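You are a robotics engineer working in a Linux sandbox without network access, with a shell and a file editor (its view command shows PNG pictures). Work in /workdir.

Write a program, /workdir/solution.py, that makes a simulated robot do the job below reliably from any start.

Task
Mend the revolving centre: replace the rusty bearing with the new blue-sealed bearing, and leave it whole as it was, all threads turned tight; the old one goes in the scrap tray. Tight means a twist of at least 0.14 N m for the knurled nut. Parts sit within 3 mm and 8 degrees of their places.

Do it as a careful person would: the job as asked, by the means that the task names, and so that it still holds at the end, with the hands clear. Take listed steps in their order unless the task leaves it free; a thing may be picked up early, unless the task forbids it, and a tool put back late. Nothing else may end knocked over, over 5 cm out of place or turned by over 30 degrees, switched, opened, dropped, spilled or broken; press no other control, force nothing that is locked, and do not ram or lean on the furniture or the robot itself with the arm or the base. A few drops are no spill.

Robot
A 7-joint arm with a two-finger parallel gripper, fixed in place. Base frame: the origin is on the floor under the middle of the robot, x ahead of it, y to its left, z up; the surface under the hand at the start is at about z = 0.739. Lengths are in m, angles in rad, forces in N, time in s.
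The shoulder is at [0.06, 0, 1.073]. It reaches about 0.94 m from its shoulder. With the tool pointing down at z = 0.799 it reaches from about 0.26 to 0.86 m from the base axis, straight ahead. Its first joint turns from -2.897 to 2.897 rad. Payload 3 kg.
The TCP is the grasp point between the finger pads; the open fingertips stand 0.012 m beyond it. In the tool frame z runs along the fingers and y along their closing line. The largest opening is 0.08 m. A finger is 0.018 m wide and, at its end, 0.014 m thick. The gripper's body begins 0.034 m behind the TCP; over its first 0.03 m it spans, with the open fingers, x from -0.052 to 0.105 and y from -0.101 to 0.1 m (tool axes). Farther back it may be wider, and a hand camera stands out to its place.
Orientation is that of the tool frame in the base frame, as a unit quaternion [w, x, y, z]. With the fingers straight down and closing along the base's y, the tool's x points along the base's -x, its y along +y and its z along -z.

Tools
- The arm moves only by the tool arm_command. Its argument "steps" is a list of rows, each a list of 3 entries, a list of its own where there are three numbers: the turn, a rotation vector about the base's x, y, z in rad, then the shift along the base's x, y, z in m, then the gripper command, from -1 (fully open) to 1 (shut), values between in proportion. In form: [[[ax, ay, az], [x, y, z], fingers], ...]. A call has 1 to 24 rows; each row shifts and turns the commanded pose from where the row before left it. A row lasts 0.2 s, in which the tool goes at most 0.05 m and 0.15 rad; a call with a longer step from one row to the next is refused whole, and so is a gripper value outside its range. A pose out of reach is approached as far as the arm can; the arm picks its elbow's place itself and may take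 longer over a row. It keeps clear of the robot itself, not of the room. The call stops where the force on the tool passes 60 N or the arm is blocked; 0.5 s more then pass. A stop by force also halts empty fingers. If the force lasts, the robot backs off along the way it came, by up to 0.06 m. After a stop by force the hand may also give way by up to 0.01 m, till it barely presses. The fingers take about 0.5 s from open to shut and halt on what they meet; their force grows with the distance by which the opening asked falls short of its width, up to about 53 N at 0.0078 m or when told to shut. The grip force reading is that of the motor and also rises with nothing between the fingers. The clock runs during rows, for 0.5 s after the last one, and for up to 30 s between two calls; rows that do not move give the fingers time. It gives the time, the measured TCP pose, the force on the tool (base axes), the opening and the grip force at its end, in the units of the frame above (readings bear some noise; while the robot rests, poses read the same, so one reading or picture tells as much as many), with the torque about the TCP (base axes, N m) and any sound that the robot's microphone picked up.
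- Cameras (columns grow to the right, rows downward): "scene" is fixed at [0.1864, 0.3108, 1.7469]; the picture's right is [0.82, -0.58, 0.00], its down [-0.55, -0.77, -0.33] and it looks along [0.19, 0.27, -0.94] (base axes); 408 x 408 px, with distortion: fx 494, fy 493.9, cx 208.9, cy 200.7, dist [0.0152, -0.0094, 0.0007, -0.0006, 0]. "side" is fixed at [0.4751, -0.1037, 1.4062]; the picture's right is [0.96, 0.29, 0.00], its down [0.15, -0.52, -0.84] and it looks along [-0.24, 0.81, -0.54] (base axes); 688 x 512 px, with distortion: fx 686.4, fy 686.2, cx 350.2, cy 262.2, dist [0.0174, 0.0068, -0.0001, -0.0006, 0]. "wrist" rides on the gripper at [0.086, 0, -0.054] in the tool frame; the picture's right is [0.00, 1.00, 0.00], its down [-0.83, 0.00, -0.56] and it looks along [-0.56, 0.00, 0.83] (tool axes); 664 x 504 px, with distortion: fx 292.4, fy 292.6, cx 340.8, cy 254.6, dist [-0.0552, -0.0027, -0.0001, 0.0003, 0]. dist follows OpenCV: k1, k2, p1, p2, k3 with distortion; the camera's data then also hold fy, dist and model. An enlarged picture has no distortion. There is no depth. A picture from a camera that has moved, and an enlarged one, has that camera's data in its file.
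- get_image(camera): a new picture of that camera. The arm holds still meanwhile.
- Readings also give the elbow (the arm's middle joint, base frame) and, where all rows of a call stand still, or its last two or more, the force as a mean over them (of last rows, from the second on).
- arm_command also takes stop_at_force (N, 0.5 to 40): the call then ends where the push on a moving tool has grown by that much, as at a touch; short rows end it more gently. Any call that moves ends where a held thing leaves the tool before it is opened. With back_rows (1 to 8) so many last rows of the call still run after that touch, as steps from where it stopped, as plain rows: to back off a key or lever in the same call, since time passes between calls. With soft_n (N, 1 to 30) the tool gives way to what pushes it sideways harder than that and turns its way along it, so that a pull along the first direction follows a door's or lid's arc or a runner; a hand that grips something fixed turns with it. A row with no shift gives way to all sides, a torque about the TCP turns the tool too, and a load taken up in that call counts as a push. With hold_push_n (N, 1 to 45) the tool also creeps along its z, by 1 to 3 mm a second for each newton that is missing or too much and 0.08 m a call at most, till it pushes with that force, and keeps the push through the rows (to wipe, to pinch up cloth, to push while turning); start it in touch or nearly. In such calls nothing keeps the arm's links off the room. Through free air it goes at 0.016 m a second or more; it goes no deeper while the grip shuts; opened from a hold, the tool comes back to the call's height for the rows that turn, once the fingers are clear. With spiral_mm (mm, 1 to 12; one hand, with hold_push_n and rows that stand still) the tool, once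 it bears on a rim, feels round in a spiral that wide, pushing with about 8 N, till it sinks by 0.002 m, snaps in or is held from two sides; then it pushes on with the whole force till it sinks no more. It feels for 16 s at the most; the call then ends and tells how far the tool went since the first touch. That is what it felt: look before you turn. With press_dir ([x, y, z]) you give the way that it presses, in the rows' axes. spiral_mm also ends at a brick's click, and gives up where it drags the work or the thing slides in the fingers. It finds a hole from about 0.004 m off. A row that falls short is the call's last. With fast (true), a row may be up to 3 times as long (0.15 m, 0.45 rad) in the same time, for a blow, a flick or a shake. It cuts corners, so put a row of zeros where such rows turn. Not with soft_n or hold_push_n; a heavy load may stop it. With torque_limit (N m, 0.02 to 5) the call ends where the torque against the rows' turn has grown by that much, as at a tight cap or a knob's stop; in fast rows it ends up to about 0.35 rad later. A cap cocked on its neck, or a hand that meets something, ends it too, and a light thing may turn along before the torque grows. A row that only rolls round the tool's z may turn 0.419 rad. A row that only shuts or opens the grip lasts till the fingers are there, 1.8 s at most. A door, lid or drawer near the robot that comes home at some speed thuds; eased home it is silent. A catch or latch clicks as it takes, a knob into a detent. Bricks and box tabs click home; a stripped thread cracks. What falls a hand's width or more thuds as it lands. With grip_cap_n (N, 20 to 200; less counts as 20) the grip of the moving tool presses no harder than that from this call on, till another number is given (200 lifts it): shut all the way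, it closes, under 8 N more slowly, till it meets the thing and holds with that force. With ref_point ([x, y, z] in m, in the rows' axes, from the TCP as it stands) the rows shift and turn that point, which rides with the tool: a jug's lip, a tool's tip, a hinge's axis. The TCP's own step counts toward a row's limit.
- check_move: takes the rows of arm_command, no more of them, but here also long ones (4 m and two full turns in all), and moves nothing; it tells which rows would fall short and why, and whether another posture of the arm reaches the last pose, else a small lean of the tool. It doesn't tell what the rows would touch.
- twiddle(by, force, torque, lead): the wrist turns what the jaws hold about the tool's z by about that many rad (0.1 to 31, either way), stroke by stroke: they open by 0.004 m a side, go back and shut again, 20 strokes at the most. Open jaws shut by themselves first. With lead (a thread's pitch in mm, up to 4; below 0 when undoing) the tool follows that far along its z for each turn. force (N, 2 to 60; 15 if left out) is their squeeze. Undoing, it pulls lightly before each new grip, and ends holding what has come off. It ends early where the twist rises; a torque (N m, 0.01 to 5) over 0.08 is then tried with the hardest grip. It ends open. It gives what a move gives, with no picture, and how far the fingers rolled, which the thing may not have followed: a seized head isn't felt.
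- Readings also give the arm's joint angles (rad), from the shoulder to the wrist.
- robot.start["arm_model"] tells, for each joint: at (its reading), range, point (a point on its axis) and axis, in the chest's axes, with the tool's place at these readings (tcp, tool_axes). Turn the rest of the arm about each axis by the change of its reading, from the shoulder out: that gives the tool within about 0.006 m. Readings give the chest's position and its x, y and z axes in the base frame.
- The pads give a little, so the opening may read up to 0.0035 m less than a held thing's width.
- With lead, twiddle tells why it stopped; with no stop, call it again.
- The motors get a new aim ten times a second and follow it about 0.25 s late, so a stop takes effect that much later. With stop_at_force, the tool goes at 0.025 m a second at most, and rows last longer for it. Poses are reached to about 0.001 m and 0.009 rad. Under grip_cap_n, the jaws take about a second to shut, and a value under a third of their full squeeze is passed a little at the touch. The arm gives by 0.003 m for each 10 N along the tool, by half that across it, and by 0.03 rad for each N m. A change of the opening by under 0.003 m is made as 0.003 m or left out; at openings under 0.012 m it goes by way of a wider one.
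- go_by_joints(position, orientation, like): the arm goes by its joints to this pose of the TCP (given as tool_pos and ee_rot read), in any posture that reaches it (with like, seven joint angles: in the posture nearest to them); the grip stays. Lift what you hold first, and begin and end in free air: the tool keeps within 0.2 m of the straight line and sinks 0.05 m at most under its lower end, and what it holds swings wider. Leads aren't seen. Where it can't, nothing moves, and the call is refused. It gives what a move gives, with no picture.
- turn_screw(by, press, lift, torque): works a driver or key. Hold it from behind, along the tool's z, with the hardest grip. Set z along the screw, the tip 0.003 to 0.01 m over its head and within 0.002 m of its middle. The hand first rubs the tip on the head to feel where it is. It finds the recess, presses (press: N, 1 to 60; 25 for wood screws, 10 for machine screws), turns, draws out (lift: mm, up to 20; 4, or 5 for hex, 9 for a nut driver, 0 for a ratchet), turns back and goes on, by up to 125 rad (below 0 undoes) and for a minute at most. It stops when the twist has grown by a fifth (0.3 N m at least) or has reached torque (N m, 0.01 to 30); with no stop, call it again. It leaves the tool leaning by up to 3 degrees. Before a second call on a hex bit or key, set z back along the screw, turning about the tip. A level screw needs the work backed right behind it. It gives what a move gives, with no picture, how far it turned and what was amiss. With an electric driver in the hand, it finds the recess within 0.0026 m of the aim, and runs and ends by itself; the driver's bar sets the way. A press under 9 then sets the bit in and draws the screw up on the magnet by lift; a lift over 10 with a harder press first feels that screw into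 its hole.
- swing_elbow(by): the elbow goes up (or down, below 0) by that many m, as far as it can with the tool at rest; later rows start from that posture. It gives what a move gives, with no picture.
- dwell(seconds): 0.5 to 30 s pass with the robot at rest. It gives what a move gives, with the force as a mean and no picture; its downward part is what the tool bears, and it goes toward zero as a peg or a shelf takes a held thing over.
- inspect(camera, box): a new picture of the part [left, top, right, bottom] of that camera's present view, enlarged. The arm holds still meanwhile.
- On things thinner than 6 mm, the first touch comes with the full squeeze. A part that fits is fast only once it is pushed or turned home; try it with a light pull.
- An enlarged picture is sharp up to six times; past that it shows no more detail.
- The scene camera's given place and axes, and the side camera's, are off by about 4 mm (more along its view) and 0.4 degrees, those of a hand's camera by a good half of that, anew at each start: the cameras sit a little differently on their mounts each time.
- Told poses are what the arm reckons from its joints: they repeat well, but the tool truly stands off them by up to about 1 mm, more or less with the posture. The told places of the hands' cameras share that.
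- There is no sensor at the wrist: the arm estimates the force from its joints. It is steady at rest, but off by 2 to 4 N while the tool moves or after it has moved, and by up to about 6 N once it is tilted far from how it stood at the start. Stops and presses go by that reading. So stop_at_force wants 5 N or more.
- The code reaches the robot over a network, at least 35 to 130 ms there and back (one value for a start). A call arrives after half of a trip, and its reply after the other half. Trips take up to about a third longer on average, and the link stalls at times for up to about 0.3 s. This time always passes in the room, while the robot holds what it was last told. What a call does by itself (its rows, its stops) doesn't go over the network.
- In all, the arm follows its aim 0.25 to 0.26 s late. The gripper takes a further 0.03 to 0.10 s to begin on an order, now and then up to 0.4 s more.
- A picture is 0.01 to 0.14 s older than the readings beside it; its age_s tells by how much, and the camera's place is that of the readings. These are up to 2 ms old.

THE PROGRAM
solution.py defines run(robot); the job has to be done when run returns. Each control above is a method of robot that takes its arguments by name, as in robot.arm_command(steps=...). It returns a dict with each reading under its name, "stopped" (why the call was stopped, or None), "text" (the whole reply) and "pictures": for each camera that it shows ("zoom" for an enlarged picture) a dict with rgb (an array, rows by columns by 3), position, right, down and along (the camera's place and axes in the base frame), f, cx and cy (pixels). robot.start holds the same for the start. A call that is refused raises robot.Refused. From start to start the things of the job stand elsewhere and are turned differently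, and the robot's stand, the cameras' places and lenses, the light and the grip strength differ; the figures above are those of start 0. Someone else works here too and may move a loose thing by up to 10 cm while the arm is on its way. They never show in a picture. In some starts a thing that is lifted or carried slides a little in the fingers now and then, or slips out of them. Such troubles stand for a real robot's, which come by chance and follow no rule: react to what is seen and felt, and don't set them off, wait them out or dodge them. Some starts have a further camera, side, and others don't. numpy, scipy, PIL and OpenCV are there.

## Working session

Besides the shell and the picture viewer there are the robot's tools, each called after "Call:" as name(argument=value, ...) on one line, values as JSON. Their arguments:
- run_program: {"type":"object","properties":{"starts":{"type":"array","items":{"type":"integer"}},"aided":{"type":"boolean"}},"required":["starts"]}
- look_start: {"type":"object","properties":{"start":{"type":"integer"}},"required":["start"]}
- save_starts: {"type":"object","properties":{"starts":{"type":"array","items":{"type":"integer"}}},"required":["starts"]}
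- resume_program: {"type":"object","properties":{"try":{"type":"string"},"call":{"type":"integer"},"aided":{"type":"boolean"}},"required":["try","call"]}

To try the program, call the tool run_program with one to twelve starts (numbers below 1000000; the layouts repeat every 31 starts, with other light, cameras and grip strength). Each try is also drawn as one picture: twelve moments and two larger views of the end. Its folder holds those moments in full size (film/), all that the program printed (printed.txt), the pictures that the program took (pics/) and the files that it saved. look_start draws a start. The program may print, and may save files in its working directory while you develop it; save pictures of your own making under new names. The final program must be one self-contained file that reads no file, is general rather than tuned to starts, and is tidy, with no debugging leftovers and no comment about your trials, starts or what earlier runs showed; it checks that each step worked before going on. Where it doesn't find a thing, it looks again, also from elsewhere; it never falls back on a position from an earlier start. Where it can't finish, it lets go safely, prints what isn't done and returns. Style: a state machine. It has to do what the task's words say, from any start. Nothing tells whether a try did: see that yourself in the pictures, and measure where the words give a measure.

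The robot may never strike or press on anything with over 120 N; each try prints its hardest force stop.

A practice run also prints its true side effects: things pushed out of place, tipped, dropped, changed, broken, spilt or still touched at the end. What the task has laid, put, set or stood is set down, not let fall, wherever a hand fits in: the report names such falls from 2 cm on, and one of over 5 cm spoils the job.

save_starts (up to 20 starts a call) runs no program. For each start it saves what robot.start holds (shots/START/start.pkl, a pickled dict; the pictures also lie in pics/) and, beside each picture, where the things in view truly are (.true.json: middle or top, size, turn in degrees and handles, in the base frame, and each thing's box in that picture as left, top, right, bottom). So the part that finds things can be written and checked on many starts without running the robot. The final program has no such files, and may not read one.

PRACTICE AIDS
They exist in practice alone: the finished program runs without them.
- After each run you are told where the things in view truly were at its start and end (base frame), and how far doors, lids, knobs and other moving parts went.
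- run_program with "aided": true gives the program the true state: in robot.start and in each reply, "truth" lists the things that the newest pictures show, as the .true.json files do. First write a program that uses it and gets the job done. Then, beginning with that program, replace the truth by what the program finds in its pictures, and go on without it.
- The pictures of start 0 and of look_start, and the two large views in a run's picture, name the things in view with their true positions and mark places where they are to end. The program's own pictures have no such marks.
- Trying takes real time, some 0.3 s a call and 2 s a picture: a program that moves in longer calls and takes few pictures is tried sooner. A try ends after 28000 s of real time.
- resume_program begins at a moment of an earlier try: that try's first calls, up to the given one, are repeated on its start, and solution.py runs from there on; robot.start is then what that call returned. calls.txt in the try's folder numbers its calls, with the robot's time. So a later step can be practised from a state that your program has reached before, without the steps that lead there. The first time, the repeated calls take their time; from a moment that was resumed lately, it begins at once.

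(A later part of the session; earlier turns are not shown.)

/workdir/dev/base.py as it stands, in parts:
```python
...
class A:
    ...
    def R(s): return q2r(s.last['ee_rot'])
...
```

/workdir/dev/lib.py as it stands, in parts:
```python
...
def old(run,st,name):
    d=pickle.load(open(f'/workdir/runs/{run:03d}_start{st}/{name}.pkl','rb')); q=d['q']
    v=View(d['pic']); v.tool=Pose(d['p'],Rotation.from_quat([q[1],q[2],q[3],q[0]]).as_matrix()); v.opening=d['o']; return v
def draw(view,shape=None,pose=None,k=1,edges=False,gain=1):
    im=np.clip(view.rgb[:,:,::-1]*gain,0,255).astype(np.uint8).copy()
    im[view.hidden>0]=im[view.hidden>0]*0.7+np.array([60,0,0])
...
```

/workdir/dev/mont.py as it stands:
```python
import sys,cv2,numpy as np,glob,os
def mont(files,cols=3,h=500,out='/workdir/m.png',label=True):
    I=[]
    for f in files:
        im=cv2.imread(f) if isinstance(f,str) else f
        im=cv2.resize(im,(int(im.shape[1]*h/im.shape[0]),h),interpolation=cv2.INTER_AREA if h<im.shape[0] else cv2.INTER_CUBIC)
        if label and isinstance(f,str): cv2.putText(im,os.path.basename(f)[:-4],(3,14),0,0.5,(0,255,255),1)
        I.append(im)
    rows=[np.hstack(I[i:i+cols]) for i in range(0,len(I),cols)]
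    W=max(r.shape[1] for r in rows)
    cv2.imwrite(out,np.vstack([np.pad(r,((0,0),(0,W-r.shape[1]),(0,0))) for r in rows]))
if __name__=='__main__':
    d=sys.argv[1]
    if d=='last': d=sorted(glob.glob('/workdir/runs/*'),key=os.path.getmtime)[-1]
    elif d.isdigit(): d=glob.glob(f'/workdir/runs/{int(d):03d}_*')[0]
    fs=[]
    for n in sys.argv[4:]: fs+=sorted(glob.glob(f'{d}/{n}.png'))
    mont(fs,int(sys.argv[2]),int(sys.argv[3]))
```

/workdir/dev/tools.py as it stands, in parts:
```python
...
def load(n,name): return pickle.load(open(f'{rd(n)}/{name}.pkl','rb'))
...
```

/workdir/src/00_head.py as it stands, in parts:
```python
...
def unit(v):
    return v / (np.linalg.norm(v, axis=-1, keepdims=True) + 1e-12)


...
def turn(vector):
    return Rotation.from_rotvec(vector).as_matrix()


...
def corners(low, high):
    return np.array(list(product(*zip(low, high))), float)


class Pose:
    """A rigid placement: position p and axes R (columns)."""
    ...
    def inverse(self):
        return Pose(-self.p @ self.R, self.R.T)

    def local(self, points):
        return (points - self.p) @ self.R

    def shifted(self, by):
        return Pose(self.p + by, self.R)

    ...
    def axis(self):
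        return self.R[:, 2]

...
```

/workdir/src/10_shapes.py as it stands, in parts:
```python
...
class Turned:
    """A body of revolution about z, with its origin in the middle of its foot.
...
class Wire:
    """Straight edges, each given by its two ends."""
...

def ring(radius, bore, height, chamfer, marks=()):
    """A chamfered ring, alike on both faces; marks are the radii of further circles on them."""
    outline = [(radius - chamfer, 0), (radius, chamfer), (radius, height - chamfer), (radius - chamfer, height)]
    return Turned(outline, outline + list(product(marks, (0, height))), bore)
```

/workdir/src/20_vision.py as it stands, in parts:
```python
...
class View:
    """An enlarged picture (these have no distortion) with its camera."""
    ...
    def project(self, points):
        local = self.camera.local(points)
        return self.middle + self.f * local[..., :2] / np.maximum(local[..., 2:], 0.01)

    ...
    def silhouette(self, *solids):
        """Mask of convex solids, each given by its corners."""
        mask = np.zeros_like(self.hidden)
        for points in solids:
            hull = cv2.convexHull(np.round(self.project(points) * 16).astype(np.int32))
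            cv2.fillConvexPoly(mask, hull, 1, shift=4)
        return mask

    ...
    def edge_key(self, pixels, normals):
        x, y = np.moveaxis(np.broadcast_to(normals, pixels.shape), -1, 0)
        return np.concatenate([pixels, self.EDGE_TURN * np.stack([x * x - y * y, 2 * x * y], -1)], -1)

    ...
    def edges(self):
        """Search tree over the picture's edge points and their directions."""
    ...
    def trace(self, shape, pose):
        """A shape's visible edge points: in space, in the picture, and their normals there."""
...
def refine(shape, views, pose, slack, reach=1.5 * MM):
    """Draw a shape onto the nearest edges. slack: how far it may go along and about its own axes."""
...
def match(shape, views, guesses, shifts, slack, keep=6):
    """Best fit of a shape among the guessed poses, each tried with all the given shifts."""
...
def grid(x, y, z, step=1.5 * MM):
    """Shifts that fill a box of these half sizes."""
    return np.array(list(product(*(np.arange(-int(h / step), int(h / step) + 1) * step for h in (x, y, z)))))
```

View /workdir/m.png

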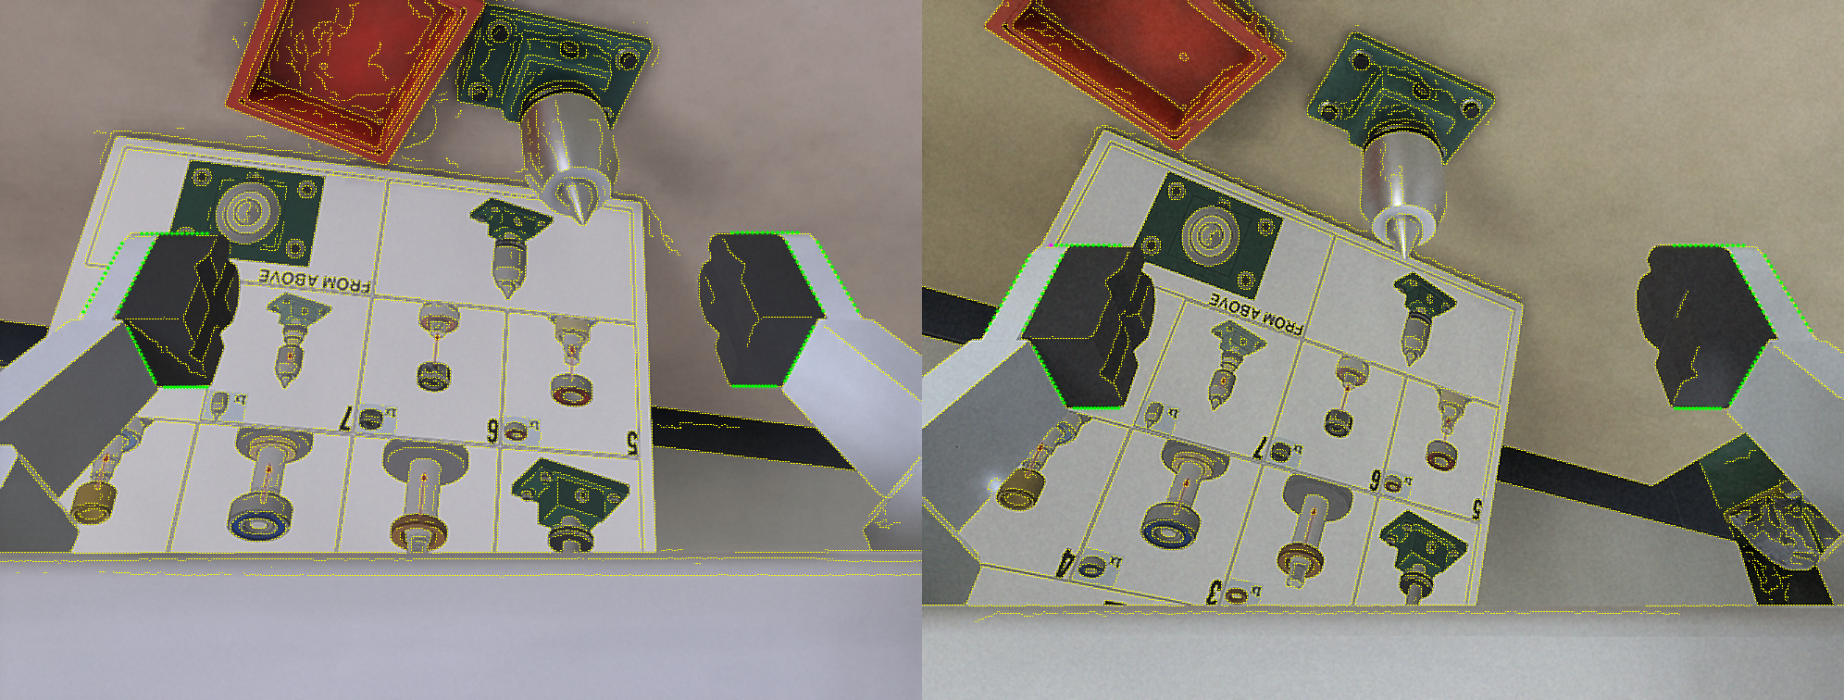

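```bash
cd /workdir && python3 - <<'E'
s=open('dev/lib.py').read()
s=s.replace("v.opening=d['o']; return v","v.opening=d['o']\n    if np.linalg.norm(v.camera.p-v.tool.p)<0.15: v.tool=v.camera@MOUNT.inverse()\n    return v")
s+='''
def _mount():
    P=[];R=[]
    for i in range(20):
        s=pickle.load(open(f'/workdir/shots/{i}/start.pkl','rb')); q=s['ee_rot']; m=Pose(s['tool_pos'],Rotation.from_quat([q[1],q[2],q[3],q[0]]).as_matrix()).inverse()@View(s['pictures']['wrist']).camera
        P.append(m.p);R.append(m.R)
    return Pose(np.mean(P,0),Rotation.from_matrix(R).mean().as_matrix()),np.std(P,0)
MOUNT,_sd=_mount()
'''
open('dev/lib.py','w').write(s)
E
cat > /tmp/c.py <<'E'
import sys; sys.path.insert(0,'dev')
from lib import *
import lib
print(MOUNT.p*1e3,lib._sd*1e3)
C={k:Pose(*v) for k,v in pickle.load(open('dev/cal19.pkl','rb')).items()}
def pads(o,s=(10,9.65,14.5,8.3,-5.3,-5.0)):
    E=np.array([[(9,1,s[0]),(9,13,s[0])],[(9,s[1],9),(9,s[1],-5)],[(9,s[2],9),(9,s[2],-5)],[(8,s[3],s[4]),(-8,s[3],s[4])],[(-9,0.5,s[5]),(-9,8,s[5])]])*MM+[0,o/2,0]
    return Wire(np.vstack([E,E*[1,-1,1]]))
def gaps(v,sh,p):
    _,px,n=v.trace(sh,p); d,i=v.edges.query(v.edge_key(px,n)); g=np.sum((v.edges.data[i,:2]-px)*n,1); return g,d
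D=[]
for st in (1,10,14,23,24):
    for n in ('fing','touch'):
        v=old(19,st,n); g=v.tool; f=match(pads(v.opening),[v],[g],grid(.008,.008,.008),np.r_[[.01]*3,0,0,0])
        ref=-g.local((v.camera@C[st]@v.camera.inverse())(g.p)); print(st,n,'%.2f'%f.score,(g.local(f.pose.p)-ref)*1e3); D.append((v,f.pose,ref))
def cost(s):
    t=0;E=[]
    for v,p,ref in D:
        w=pads(v.opening,s); p=refine(w,[v],p,np.r_[[.01]*3,0,0,0],.3*MM).pose; g,d=gaps(v,w,p); t-=np.mean(np.exp(-g*g/2)*(d<5)); E.append((v.tool.local(p.p)-ref)*1e3)
    E=np.array(E); return t/len(D)+0.2*np.sum(E[0::2].mean(0)**2)+0.2*np.sum(E[1::2].mean(0)**2)
s0=np.array((10,9.65,14.5,8.3,-5.3,-5.0))
o=minimize(cost,s0,method='Nelder-Mead',options=dict(maxfev=200,initial_simplex=np.vstack([s0,s0+np.eye(6)*.15]))); print(o.x,o.fun,cost(s0))
for v,p,ref in D: print((v.tool.local(refine(pads(v.opening,o.x),[v],p,np.r_[[.01]*3,0,0,0],.3*MM).pose.p)-ref)*1e3)
E
python3 /tmp/c.py
```

```text
[ 85.46   0.14 -55.23] [0.14 0.17 0.15]
1 fing 0.94 [-0.23  0.07 -0.41]
1 touch 0.96 [-0.35  0.11 -0.38]
10 fing 0.96 [-0.13  0.12 -0.47]
10 touch 0.96 [-0.48  0.13 -0.28]
14 fing 0.95 [-0.4  -0.07 -0.42]
14 touch 0.97 [-0.71 -0.12 -0.27]
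23 fing 0.95 [-0.12  0.02 -0.59]
23 touch 0.95 [-0.69  0.12 -0.25]
24 fing 0.96 [-0.31  0.05 -0.12]
24 touch 0.95 [-0.64 -0.02  0.04]
[ 9.34  9.45 14.29  8.26 -5.7  -5.55] -0.8710295620585123 -0.7461561784283439
[ 0.08  0.05 -0.04]
[ 0.21  0.11 -0.14]
[ 0.17  0.11 -0.09]
[ 0.09  0.12 -0.04]
[-0.08 -0.06 -0.04]
[-0.15 -0.13 -0.02]
[ 0.2   0.05 -0.22]
[-0.14  0.12  0.02]
[0.01 0.04 0.26]
[-0.09 -0.01  0.31]
```

```bash
cd /workdir && cat >> src/10_shapes.py <<'E'

def finger_pads(opening):
    """The edges of the two finger pads as the hand camera sees them, in the tool frame."""
    edges = np.array([[(9, 1, 9.35), (9, 13, 9.35)], [(9, 9.45, 9), (9, 9.45, -5)], [(9, 14.3, 9), (9, 14.3, -5)],
                      [(8, 8.25, -5.7), (-8, 8.25, -5.7)], [(-9, 0.5, -5.55), (-9, 8, -5.55)]]) * MM
    edges += [0, opening / 2, 0]
    return Wire(np.vstack([edges, edges * [1, -1, 1]]))

E
cat >> dev/lib.py <<'E'
def gaps(v,sh,p):
    _,px,n=v.trace(sh,p); d,i=v.edges.query(v.edge_key(px,n)); g=np.sum((v.edges.data[i,:2]-px)*n,1); return g,d
def padcal(v):
    f=match(finger_pads(v.opening),[v],[v.tool],grid(.009,.009,.009),np.r_[[.01]*3,0,0,0]); return -v.tool.local(f.pose.p),f.score
def cal(v,d): v.camera=v.camera.shifted(v.tool.R@d); return v
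def hidefingers(v):
    b=[corners((-9.5,-.5,-6),(9.5,15,10))*MM, np.vstack([corners((-10,7.5,-6),(10,16,-5)),corners((-11,12,-34),(11,32,-22))])*MM]
    v.hidden=v.silhouette(*[v.tool((x+[0,v.opening/2,0])*[1,s,1]) for x in b for s in (1,-1)]); return v
def profile(v,pose,z0,z1,rmax=30,res=.1):
    e=pose.local(v.camera.p); D=np.hypot(*e[:2])*1e3; u=-unit(e*FLAT); w=np.array([u[1],-u[0],0])
    R,Z=np.meshgrid(np.arange(-rmax,rmax,res),np.arange(z1,z0,-res)); s=R/D
    P=(R*np.sqrt(1-s*s))[...,None]*w-(R*s)[...,None]*u+Z[...,None]*UP
    uv=v.project(pose(P*MM)).astype(np.float32); im=cv2.remap((np.sqrt(v.rgb[:,:,::-1])*16).astype(np.uint8),uv[...,0],uv[...,1],cv2.INTER_CUBIC)
    for z in range(int(np.ceil(z0/5))*5,int(z1),5): y=int(round((z1-z)/res)); im[y:y+1,::4]=(0,0,255); cv2.putText(im,str(z),(0,y),0,.4,(0,0,255))
    for r in range(-rmax,rmax,5): x=int(round((r+rmax)/res)); im[::4,x]=(0,0,255); cv2.putText(im,str(r),(x,10),0,.4,(0,0,255))
    return im
E
cat > /tmp/c.py <<'E'
import sys; sys.path.insert(0,'dev')
from lib import *
def mk(s): return Turned([(26.3,0),(27,.7),(27,s[0]),(s[1],s[2]),(11,s[2]+.01),(11,s[3]),(s[4],s[5])],[(27,.7),(s[1],s[2]),(11,s[2]+.01)])
s0=np.array([40,19,57.2,63,.7,80.5]); D=[]; sl=np.r_[[.01]*3,0,0,0]; out={}
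for st in (1,10,14,23,24,2,3,8,13,17,26,27):
    d,sc=padcal(old(19,st,'fing')); out[st]=d
    T=pickle.load(open(f'runs/019_start{st}/truth.pkl','rb')); b=T['centre head']; g=Pose([*b['centre'][:2],b['foot_top_z'][0]])
    for i in range(3):
        h=cal(old(19,st,f'head{i}'),d); D.append((h,match(mk(s0),[h],[g],grid(.003,.003,.003),sl).pose,g))
pickle.dump(out,open('dev/pad19.pkl','wb'))
def cost(s):
    t=0;E=[];w=mk(s)
    for v,p,g0 in D[1::4]:
        p=refine(w,[v],p,sl,.6*MM).pose; g,d=gaps(v,w,p); t-=np.mean(np.exp(-g*g/2)*(d<5))
    return t/len(D[1::4])
o=minimize(cost,s0,method='Nelder-Mead',options=dict(maxfev=200,initial_simplex=np.vstack([s0,s0+np.eye(6)*.4]))); print(o.x,o.fun,cost(s0))
for k in range(0,36,3): print(*[f'{(f.pose.p-g.p)*1e3} {f.score:.2f}' for v,p,g in D[k:k+3] for f in [refine(mk(o.x),[v],p,sl)]])
ims=[profile(D[k][0],refine(mk(o.x),[D[k][0]],D[k][1],sl).pose,-25,90,35,.15) for k in (1,7,10)]
mont(ims,3,760)
E
python3 /tmp/c.py
```

```text
[39.82 19.   57.19 63.03  1.06 80.69] -0.8460030036270003 -0.8201064588292504
[ 0.19 -0.42 -0.11] 0.90 [ 0.15 -0.31 -0.31] 0.89 [ 0.5  -0.42 -0.26] 0.92
[-0.76 -0.28  0.71] 0.84 [-0.14 -0.4   0.9 ] 0.90 [ 0.14 -0.4   0.8 ] 0.90
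[-0.85  0.58  1.2 ] 0.90 [-0.72  0.67  1.32] 0.86 [-0.7   0.74  1.2 ] 0.92
[ 0.89 -0.69  0.77] 0.86 [0.52 0.22 0.72] 0.83 [0.16 0.23 0.61] 0.88
[0.16 0.28 0.16] 0.82 [-0.14  0.74  0.01] 0.81 [-0.54  0.62 -0.17] 0.89
[-0.66 -0.15  0.1 ] 0.81 [-0.47 -0.89  0.31] 0.76 [ 0.49 -0.75  0.24] 0.91
[ 0.41 -0.55  1.06] 0.90 [ 0.48 -0.15  0.78] 0.84 [0.39 0.18 0.7 ] 0.92
[-0.11  0.88  0.16] 0.92 [-0.92  0.85 -0.24] 0.87 [-0.76  0.36 -0.28] 0.86
[0.74 1.73 0.54] 0.90 [0.86 1.82 0.39] 0.91 [0.76 1.67 0.55] 0.91
[ 0.2  -0.31 -0.28] 0.89 [ 0.1  -0.31 -0.27] 0.88 [-0.19 -0.33 -0.37] 0.93
[-0.01 -0.35  0.31] 0.87 [ 0.24 -0.25  0.55] 0.86 [ 0.27 -0.17  0.47] 0.89
[ 0.54 -0.1   0.27] 0.91 [ 0.95 -0.27 -0.22] 0.87 [ 1.3  -0.09  0.4 ] 0.91
```

View /workdir/m.png

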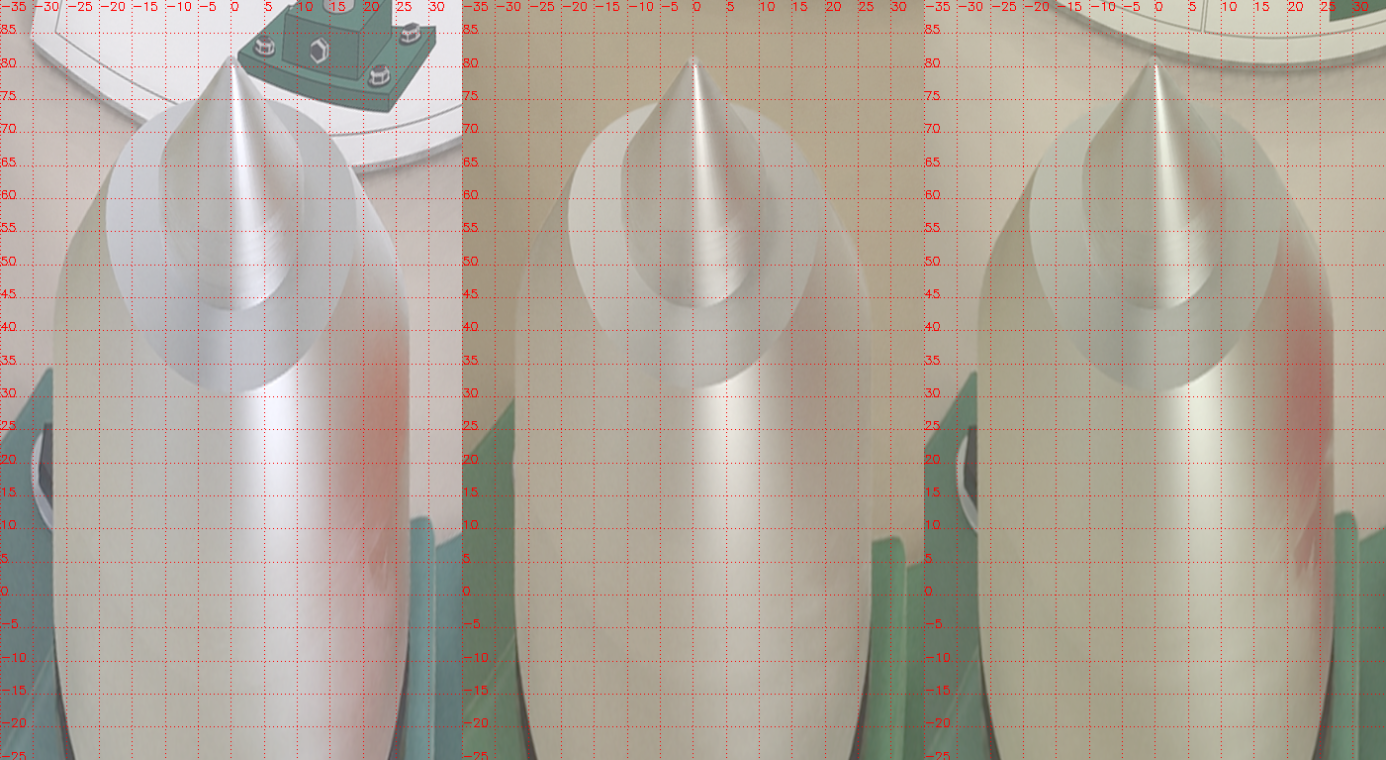

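```bash
cd /workdir && python3 - <<'E'
s=open('src/10_shapes.py').read()
a=s.index('def ring('); b=s.index('def finger_pads')
s=s[:a]+'''def ring(radius, bore, height, chamfer, seal=()):
    """A chamfered ring, alike on both faces; seal: the radii of further circles on them."""
    outline = [(radius - chamfer, 0), (radius, chamfer), (radius, height - chamfer), (radius - chamfer, height)]
    inside = [(bore, chamfer), (bore, height - chamfer)]
    return Turned(outline, outline + inside + list(product(seal, (0, height))), bore + chamfer)


'''+s[b:]
open('src/10_shapes.py','w').write(s)
E
cat > /tmp/c.py <<'E'
import sys; sys.path.insert(0,'dev')
from lib import *
for r,n in ((12,'h_blue'),(12,'h_nut'),(12,'h_red'),(9,'h_red'),(9,'g_rusty')):
    v=old(r,11,n); d,sc=padcal(v); print(n,v.opening,d*1e3,sc)
d,_=padcal(old(12,11,'h_blue'))
S=dict(blue=[21,10.15,12,.65,18.45,12.75],red=[16,7.65,10,.65,14,9.5],spacer=[14,10.3,16,.65],nut=[13,6.2,12,.8])
ims=[]
for n,s0 in S.items():
    s0=np.array(s0); mk=lambda s:ring(*s[:4],s[4:])
    v=hidefingers(cal(old(12,11,'h_'+n),d)); g=v.tool@Pose([0,0,.014],np.diag([-1.,1,-1])); sl=np.r_[.01,.0002,.01,.005,.1,0]
    f=match(mk(s0),[v],[g],grid(.005,0,.005)@v.tool.R.T,sl)
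    def cost(x):
        s=s0.copy(); s[[1]+list(range(3,len(s)))]=x; w=mk(s); p=refine(w,[v],f.pose,sl,.5*MM).pose; g,dd=gaps(v,w,p); return -np.mean(np.exp(-g*g/3)*(dd<5))
    x0=np.delete(s0,[0,2]); o=minimize(cost,x0,method='Nelder-Mead',options=dict(maxfev=150,initial_simplex=np.vstack([x0,x0+np.eye(len(x0))*.2])))
    s=s0.copy(); s[[1]+list(range(3,len(s)))]=o.x; f=refine(mk(s),[v],f.pose,sl)
    print(n,s,o.fun,f.score,v.tool.local(f.pose.p)*1e3,f.pose.axis@v.tool.R*57)
    ims.append(draw(v,mk(s),f.pose,k=2,edges=True,gain=1.6)[300:900,330:1000])
v=hidefingers(cal(old(9,11,'g_rusty'),d)); B=Pose([.417,.608,.743]); w=mk(np.array(S['blue']))
f=match(w,[v],[B.shifted(UP*.067)],grid(.003,.003,.003),np.r_[[.01]*3,0,0,0]); print((f.pose.p-B.p)*1e3,f.score); ims.append(draw(v,w,f.pose,k=2,edges=True,gain=2)[100:700,330:1000])
v=cal(old(9,11,'s3'),d); ims.append(profile(v,f.pose.shifted(-UP*.067),40,120,35,.133))
mont(ims,3,600)
E
python3 /tmp/c.py
```

```text
h_blue 0.0409 [-0.64  1.41  5.52] 0.8797691200103628
h_nut 0.0244 [-0.52  1.43  5.43] 0.9295165980899504
h_red 0.0308 [-0.67  1.41  5.52] 0.9154841353761594
h_red 0.0 [6.93 1.7  1.94] 0.4726101232577014
g_rusty 0.0412 [-0.44  1.41  5.39] 0.9009352830806352
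blue [21.   10.11 12.    0.58 18.38 12.71] -0.8416548742126407 0.8997641780282869 [-0.46  0.14 15.35] [ -0.09  -0.57 -56.99]
red [16.    7.53 10.    0.66 14.22  9.47] -0.8212589516244985 0.8744461253059828 [ 0.64  0.09 12.74] [ -0.38  -0.41 -57.  ]
spacer [14.   10.11 16.    0.72] -0.8269962236869596 0.8774454996781178 [-0.16  0.09 17.88] [  0.92  -0.18 -56.99]
nut [13.    6.28 12.    0.66] -0.8635621556715646 0.9047699634615892 [-0.96  0.   15.74] [ -1.21  -0.06 -56.98]
[ 0.36  0.43 67.02] 0.6100117090043534
```

View /workdir/m.png

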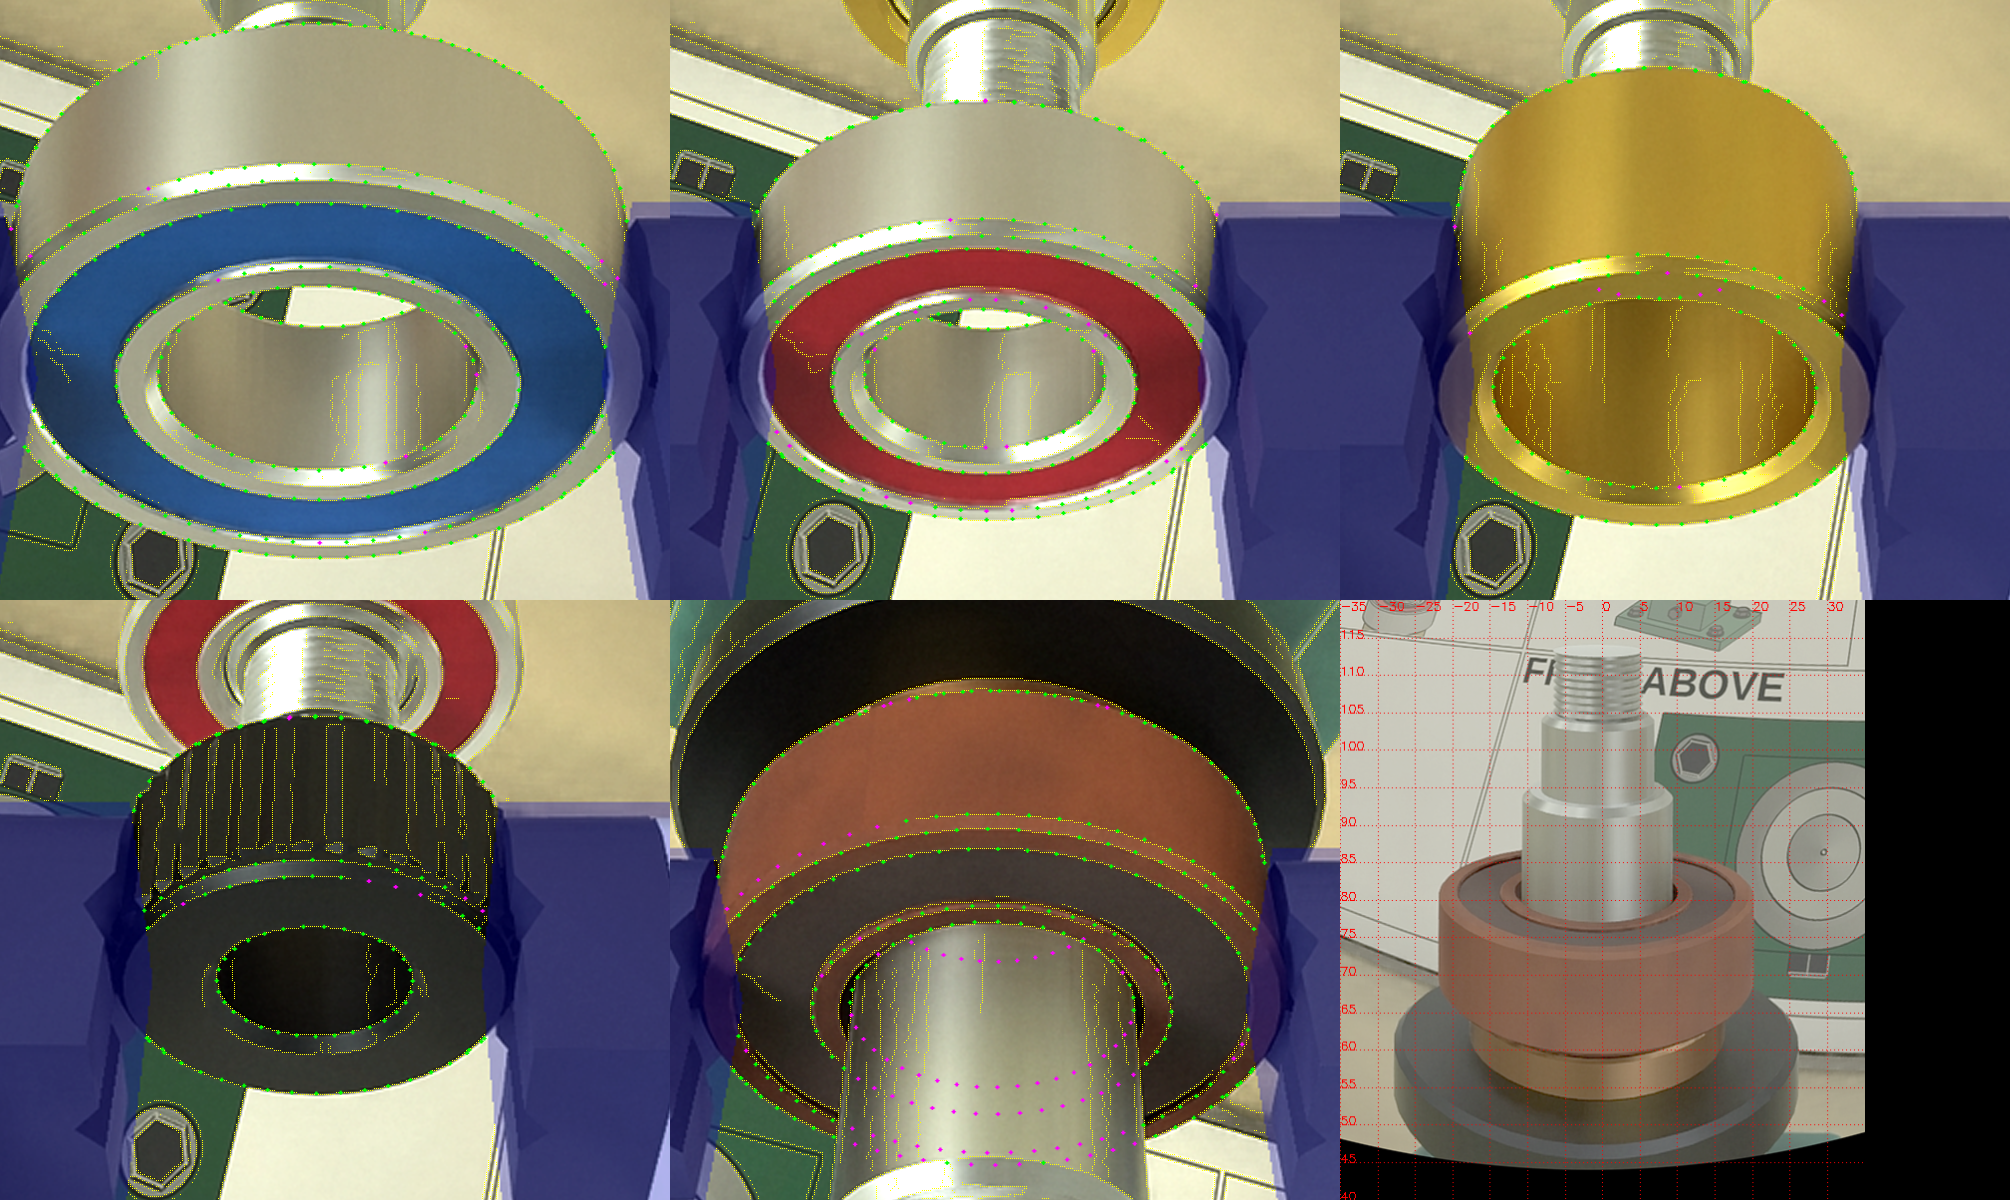

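```bash
cd /workdir && cat > /tmp/c.py <<'E'
import sys; sys.path.insert(0,'dev')
from lib import *
D=pickle.load(open('dev/pad19.pkl','rb'))
st=14
T=pickle.load(open(f'runs/019_start{st}/truth.pkl','rb'))
for k,t in T.items(): print(t)
def rect(v,pose,xr,yr,res,step=10):
    X,Y=np.meshgrid(np.arange(*xr,res),np.arange(yr[1],yr[0],-res)); uv=v.project(pose(np.dstack([X,Y,X*0])*MM)).astype(np.float32)
    im=cv2.remap((np.sqrt(v.rgb[:,:,::-1])*16).astype(np.uint8),uv[...,0],uv[...,1],cv2.INTER_CUBIC)
    for x in range(xr[0],xr[1],step): i=int((x-xr[0])/res); im[::4,i]=(0,0,255); cv2.putText(im,str(x),(i,10),0,.35,(0,0,255))
    for y in range(yr[1],yr[0],-step): i=int((yr[1]-y)/res); im[i,::4]=(0,0,255); cv2.putText(im,str(y),(0,i),0,.35,(0,0,255))
    return im
def plain(st,n):
    v=cal(old(19,st,n),D[st]); d=pickle.load(open(f'runs/019_start{st}/{n}.pkl','rb'))['pic']; K=np.array([[d['f'],0,d['cx']],[0,d['fy'],d['cy']],[0,0,1]]); v.rgb=cv2.undistort(v.rgb,K,d['dist']); return v
h=T['centre head']; z=h['foot_top_z'][0]-.067; F=Pose([*h['centre'][:2],z],turn(UP*np.radians(h['yaw'])))
v=plain(st,'near'); w=plain(st,'sv0')
ims=[rect(v,F.shifted(UP*.012),(-80,80),(-60,60),.25),rect(w,F.shifted(UP*.012),(-80,80),(-60,60),.25),rect(v,F.shifted(UP*.04),(-80,80),(-60,60),.25),rect(w,F.shifted(UP*.04),(-80,80),(-60,60),.25)]
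s=old(19,1,'hand1'); T1=pickle.load(open(f'runs/019_start1/truth.pkl','rb'))
ims.append(cv2.resize(draw(s,gain=1.5)[130:330,0:260],(624,480)))
ims.append(cv2.resize(draw(w)[150:400,150:480],(634,480)))
mont(ims,3,480)
E
python3 /tmp/c.py; grep -h leaflet shots/*/pics/*.true.json | head -c 900; ls shots/0/pics; cat runs/019_start14/printed.txt | tail -5
```

```text
{'name': 'blue-sealed bearing', 'centre': [0.42, 0.348, 0.755], 'size': [0.042, 0.042, 0.012], 'yaw': 2.0, 'tilt': 0, 'foot_top_z': [0.749, 0.761]}
{'name': 'centre head', 'centre': [0.463, 0.552, 0.857], 'size': [0.054, 0.054, 0.081], 'yaw': -59.0, 'tilt': 0, 'foot_top_z': [0.816, 0.897]}
{'name': 'scrap', 'top': [0.651, 0.315, 0.755], 'size': [0.126, 0.096], 'yaw': -59.0}
{'name': 'scrap tray', 'centre': [0.651, 0.315, 0.767], 'size': [0.134, 0.104, 0.035], 'yaw': -59.0, 'tilt': 0, 'foot_top_z': [0.749, 0.784]}
{'name': 'centre leaflet', 'centre': [0.706, 0.726, 0.882], 'size': [0.42, 0.193, 0.265], 'yaw': -58.0, 'tilt': 0, 'foot_top_z': [0.749, 1.015]}
000_scene.json
000_scene.png
000_scene.true.json
000_side.json
000_side.png
000_side.true.json
000_wrist.json
000_wrist.png
000_wrist.true.json
```

View /workdir/m.png

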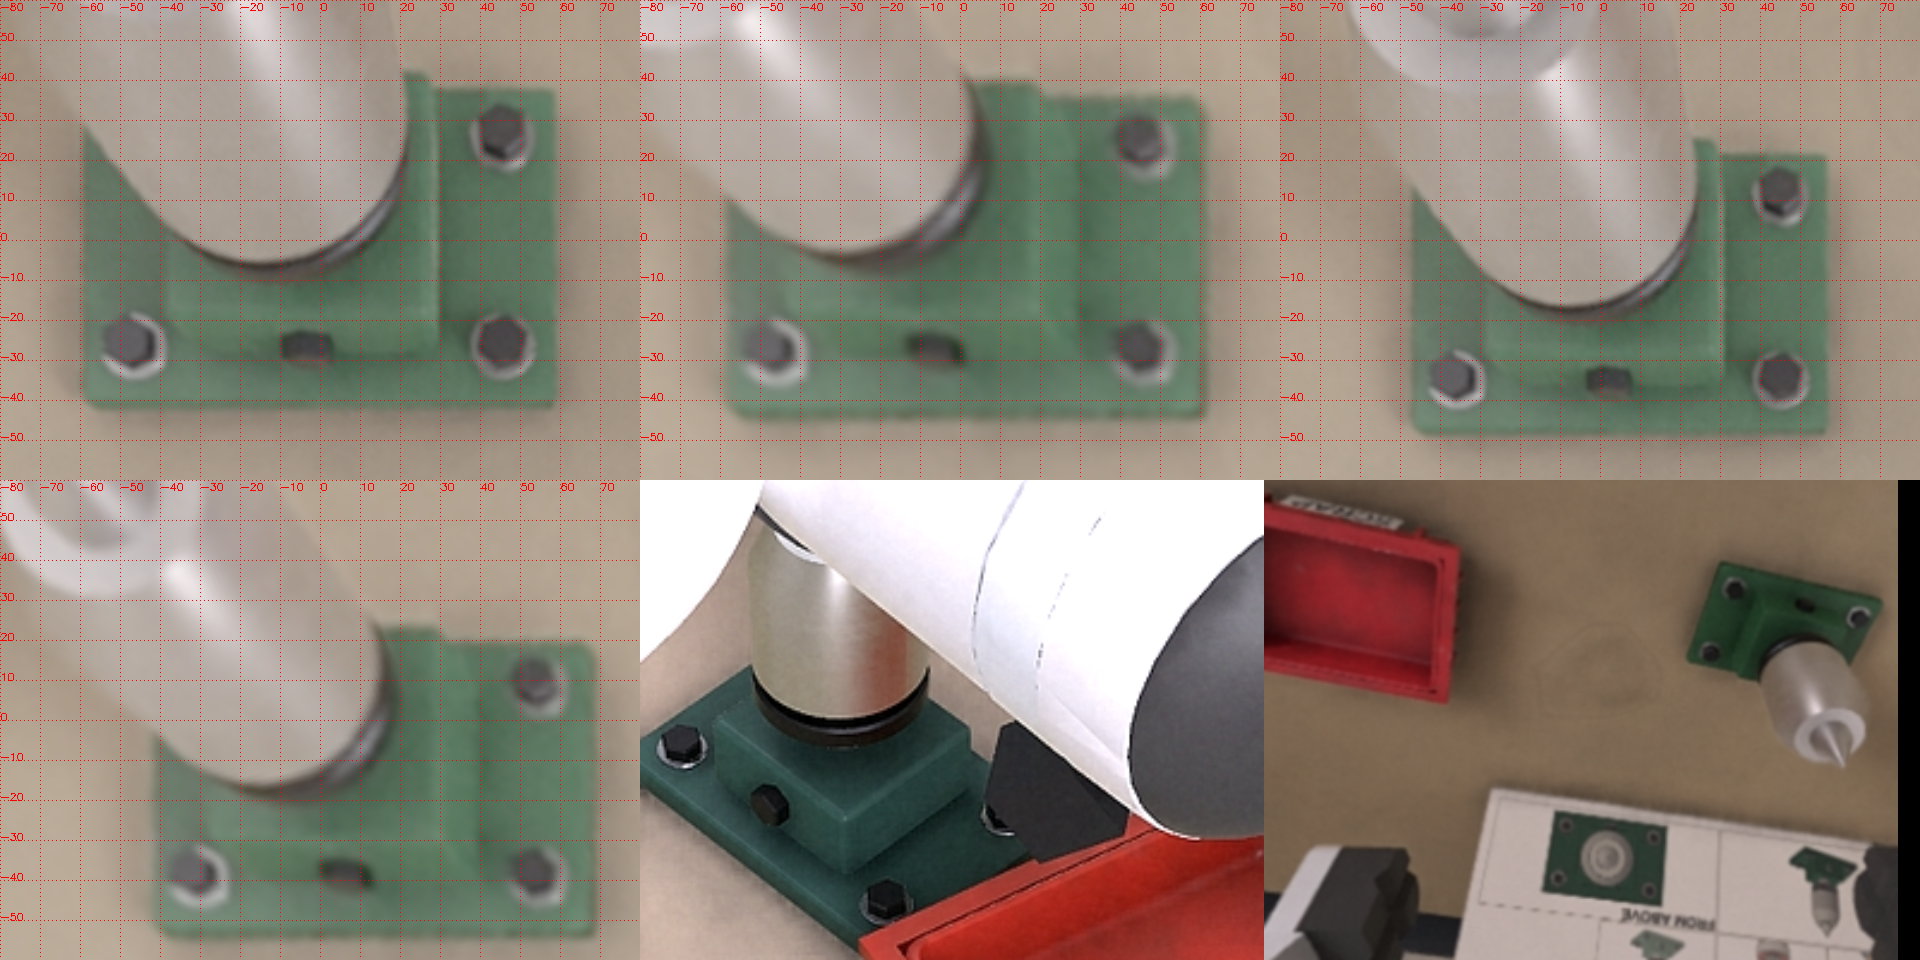

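```bash
cd /workdir && cat >> dev/lib.py <<'E'
def rect(v,pose,xr,yr,res,step=10):
    X,Y=np.meshgrid(np.arange(*xr,res),np.arange(yr[1],yr[0],-res)); uv=v.project(pose(np.dstack([X,Y,X*0])*MM)).astype(np.float32)
    im=cv2.remap((np.sqrt(v.rgb[:,:,::-1])*16).astype(np.uint8),uv[...,0],uv[...,1],cv2.INTER_CUBIC)
    for x in range(xr[0],xr[1],step): i=int((x-xr[0])/res); im[::4,i]=(0,0,255); cv2.putText(im,str(x),(i,10),0,.35,(0,0,255))
    for y in range(yr[1],yr[0],-step): i=int((yr[1]-y)/res); im[i,::4]=(0,0,255); cv2.putText(im,str(y),(0,i),0,.35,(0,0,255))
    return im
def undist(d):
    v=View(d); K=np.array([[d['f'],0,d['cx']],[0,d['fy'],d['cy']],[0,0,1]]); v.rgb=cv2.undistort(v.rgb,K,np.array(d['dist'])); return v
E
cat > /tmp/c.py <<'E'
import sys; sys.path.insert(0,'dev')
from lib import *
ims=[]
for st in (1,14,3,8):
    T=pickle.load(open(f'runs/019_start{st}/truth.pkl','rb')); h=T['centre leaflet']; c=T['centre head']
    L=Pose([*h['centre'][:2],h['foot_top_z'][0]],turn(UP*np.radians(h['yaw'])))
    print(st,h['size'],h['yaw'],c['yaw'],L.local(np.array(c['centre']))*1e3)
    face=L@Pose([0,-.0965,0],turn(np.array([np.arctan2(265,96.5),0,0])))
    v=undist(pickle.load(open(f'runs/019_start{st}/'+('sv0' if st in(1,14) else 'scene0')+'.pkl','rb'))['pic']); ims.append(rect(v,face,(-240,240),(-20,300),.75,20))
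# colour scatter
sc=np.zeros((427,640,3),np.uint8)
G=[];Rr=[];B=[];TT=[]
for st in range(40):
    s=pickle.load(open(f'shots/{st}/start.pkl','rb')); v=undist(s['pictures']['scene']); T={t['name']:t for t in json.load(open(f'shots/{st}/pics/000_scene.true.json'))['things']}
    h=T['centre head']; F=Pose([*h['centre'][:2],h['foot_top_z'][0]-.067],turn(UP*np.radians(h['yaw'])))
    def col(P): uv=np.round(v.project(P)).astype(int); return v.rgb[uv[:,1],uv[:,0]]
    g=np.median(col(F(np.array([[x,y,10] for x in(-50,-40,40,50) for y in (-10,0,10)])*MM)),0); r=np.median(col(np.array(T['scrap']['top'])+grid(.03,.03,0,.01)),0)
    b=col(np.array(T['blue-sealed bearing']['centre'])+grid(.02,.02,0,.002)); b=b[np.argsort(b[:,0]/b[:,2])[:60]].mean(0); t=np.median(v.rgb.reshape(-1,3),0)
    G.append(g);Rr.append(r);B.append(b);TT.append(t)
for n,a in (('green',G),('red',Rr),('blue',B),('table',TT)):
    a=np.log(np.array(a)+8); rg=a[:,0]-a[:,1]; bg=a[:,2]-a[:,1]; print(n,'r-g',np.percentile(rg,[0,10,50,90,100]),'b-g',np.percentile(bg,[0,10,50,90,100]),'b-r',np.percentile(bg-rg,[0,50,100]),'g',np.exp(np.percentile(a[:,1],[0,50,100]))-8)
mont(ims,2,427)
E
python3 /tmp/c.py
```

```text
1 [0.42, 0.193, 0.265] -52.0 -56.0 [-105.01 -212.37  107.  ]
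14 [0.42, 0.193, 0.265] -58.0 -59.0 [  18.79 -298.28  108.  ]
3 [0.42, 0.193, 0.265] -150.0 -140.0 [  87.3  -254.79  108.  ]
8 [0.42, 0.193, 0.265] -42.0 -32.0 [ 123.51 -237.31  108.  ]
green r-g [-0.43 -0.38 -0.28 -0.16 -0.09] b-g [-0.34 -0.3  -0.19 -0.09 -0.01] b-r [-0.12  0.1   0.3 ] g [49.5  61.68 80.08]
red r-g [0.7  0.83 0.97 1.12 1.23] b-g [-0.48 -0.3  -0.08  0.09  0.17] b-r [-1.39 -1.05 -0.74] g [33.   45.02 69.97]
blue r-g [-0.39 -0.29 -0.21 -0.11  0.  ] b-g [0.19 0.25 0.35 0.46 0.61] b-r [0.28 0.56 0.9 ] g [50.99 74.52 93.61]
table r-g [-0.03  0.01  0.08  0.15  0.17] b-g [-0.34 -0.28 -0.22 -0.13 -0.04] b-r [-0.48 -0.29 -0.12] g [103.   138.47 166.72]
```

View /workdir/m.png

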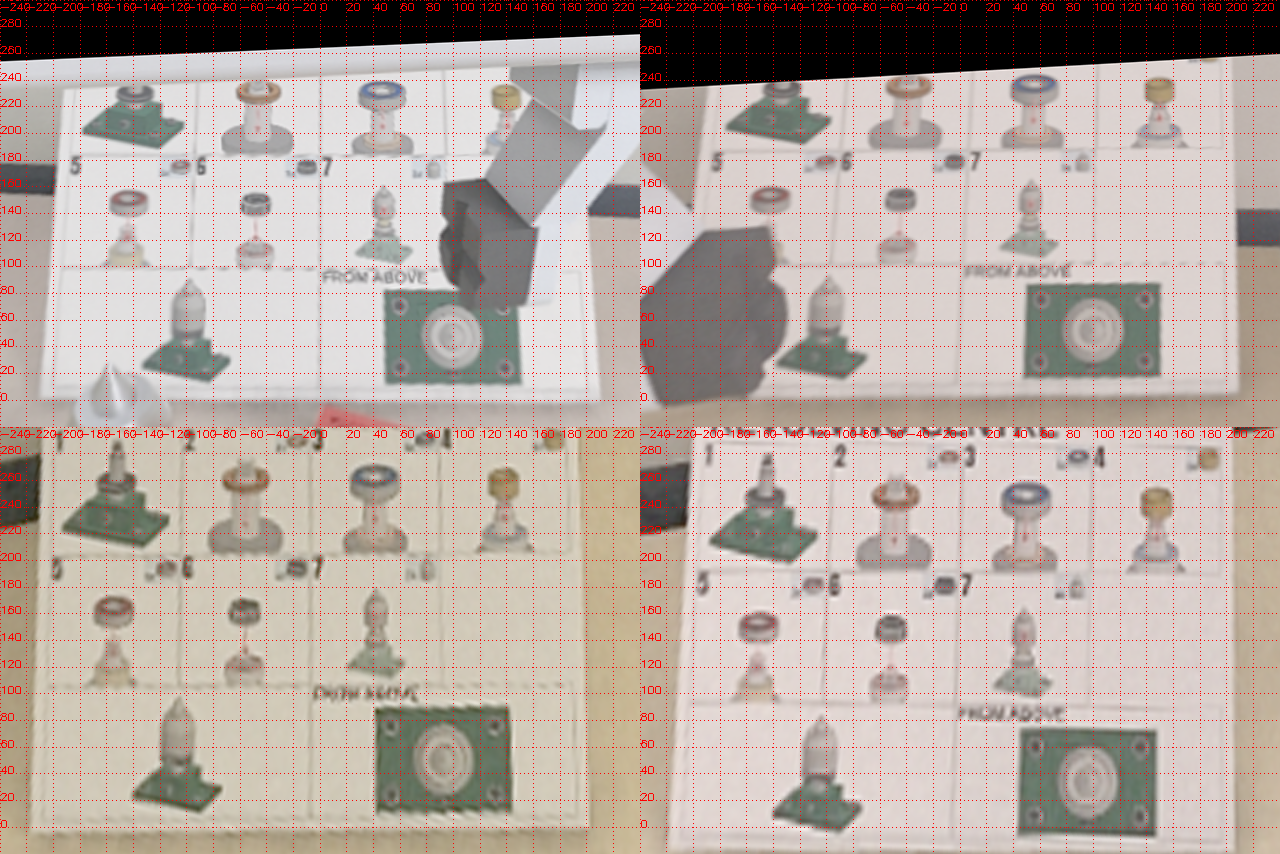

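```bash
cd /workdir && cat > /tmp/c.py <<'E'
import sys; sys.path.insert(0,'dev')
from lib import *
ims=[]; D=pickle.load(open('dev/pad19.pkl','rb'))
for st in (14,3):
    T=pickle.load(open(f'runs/019_start{st}/truth.pkl','rb')); h=T['centre leaflet']; c=T['centre head']
    L=Pose([*h['centre'][:2],h['foot_top_z'][0]],turn(UP*np.radians(h['yaw'])))
    face=L@Pose([0,-.0965,0.002],turn(np.array([np.radians(55),0,0])))
    v=undist(pickle.load(open(f'runs/019_start{st}/'+('sv0' if st in(1,14) else 'scene0')+'.pkl','rb'))['pic'])
    if st==14: v.tool=v.camera@MOUNT.inverse(); cal(v,D[st])
    ims.append(rect(v,face,(-220,220),(-20,340),.5,20))
mont(ims,2,720)
E
python3 /tmp/c.py
```

```text
(no output)
```

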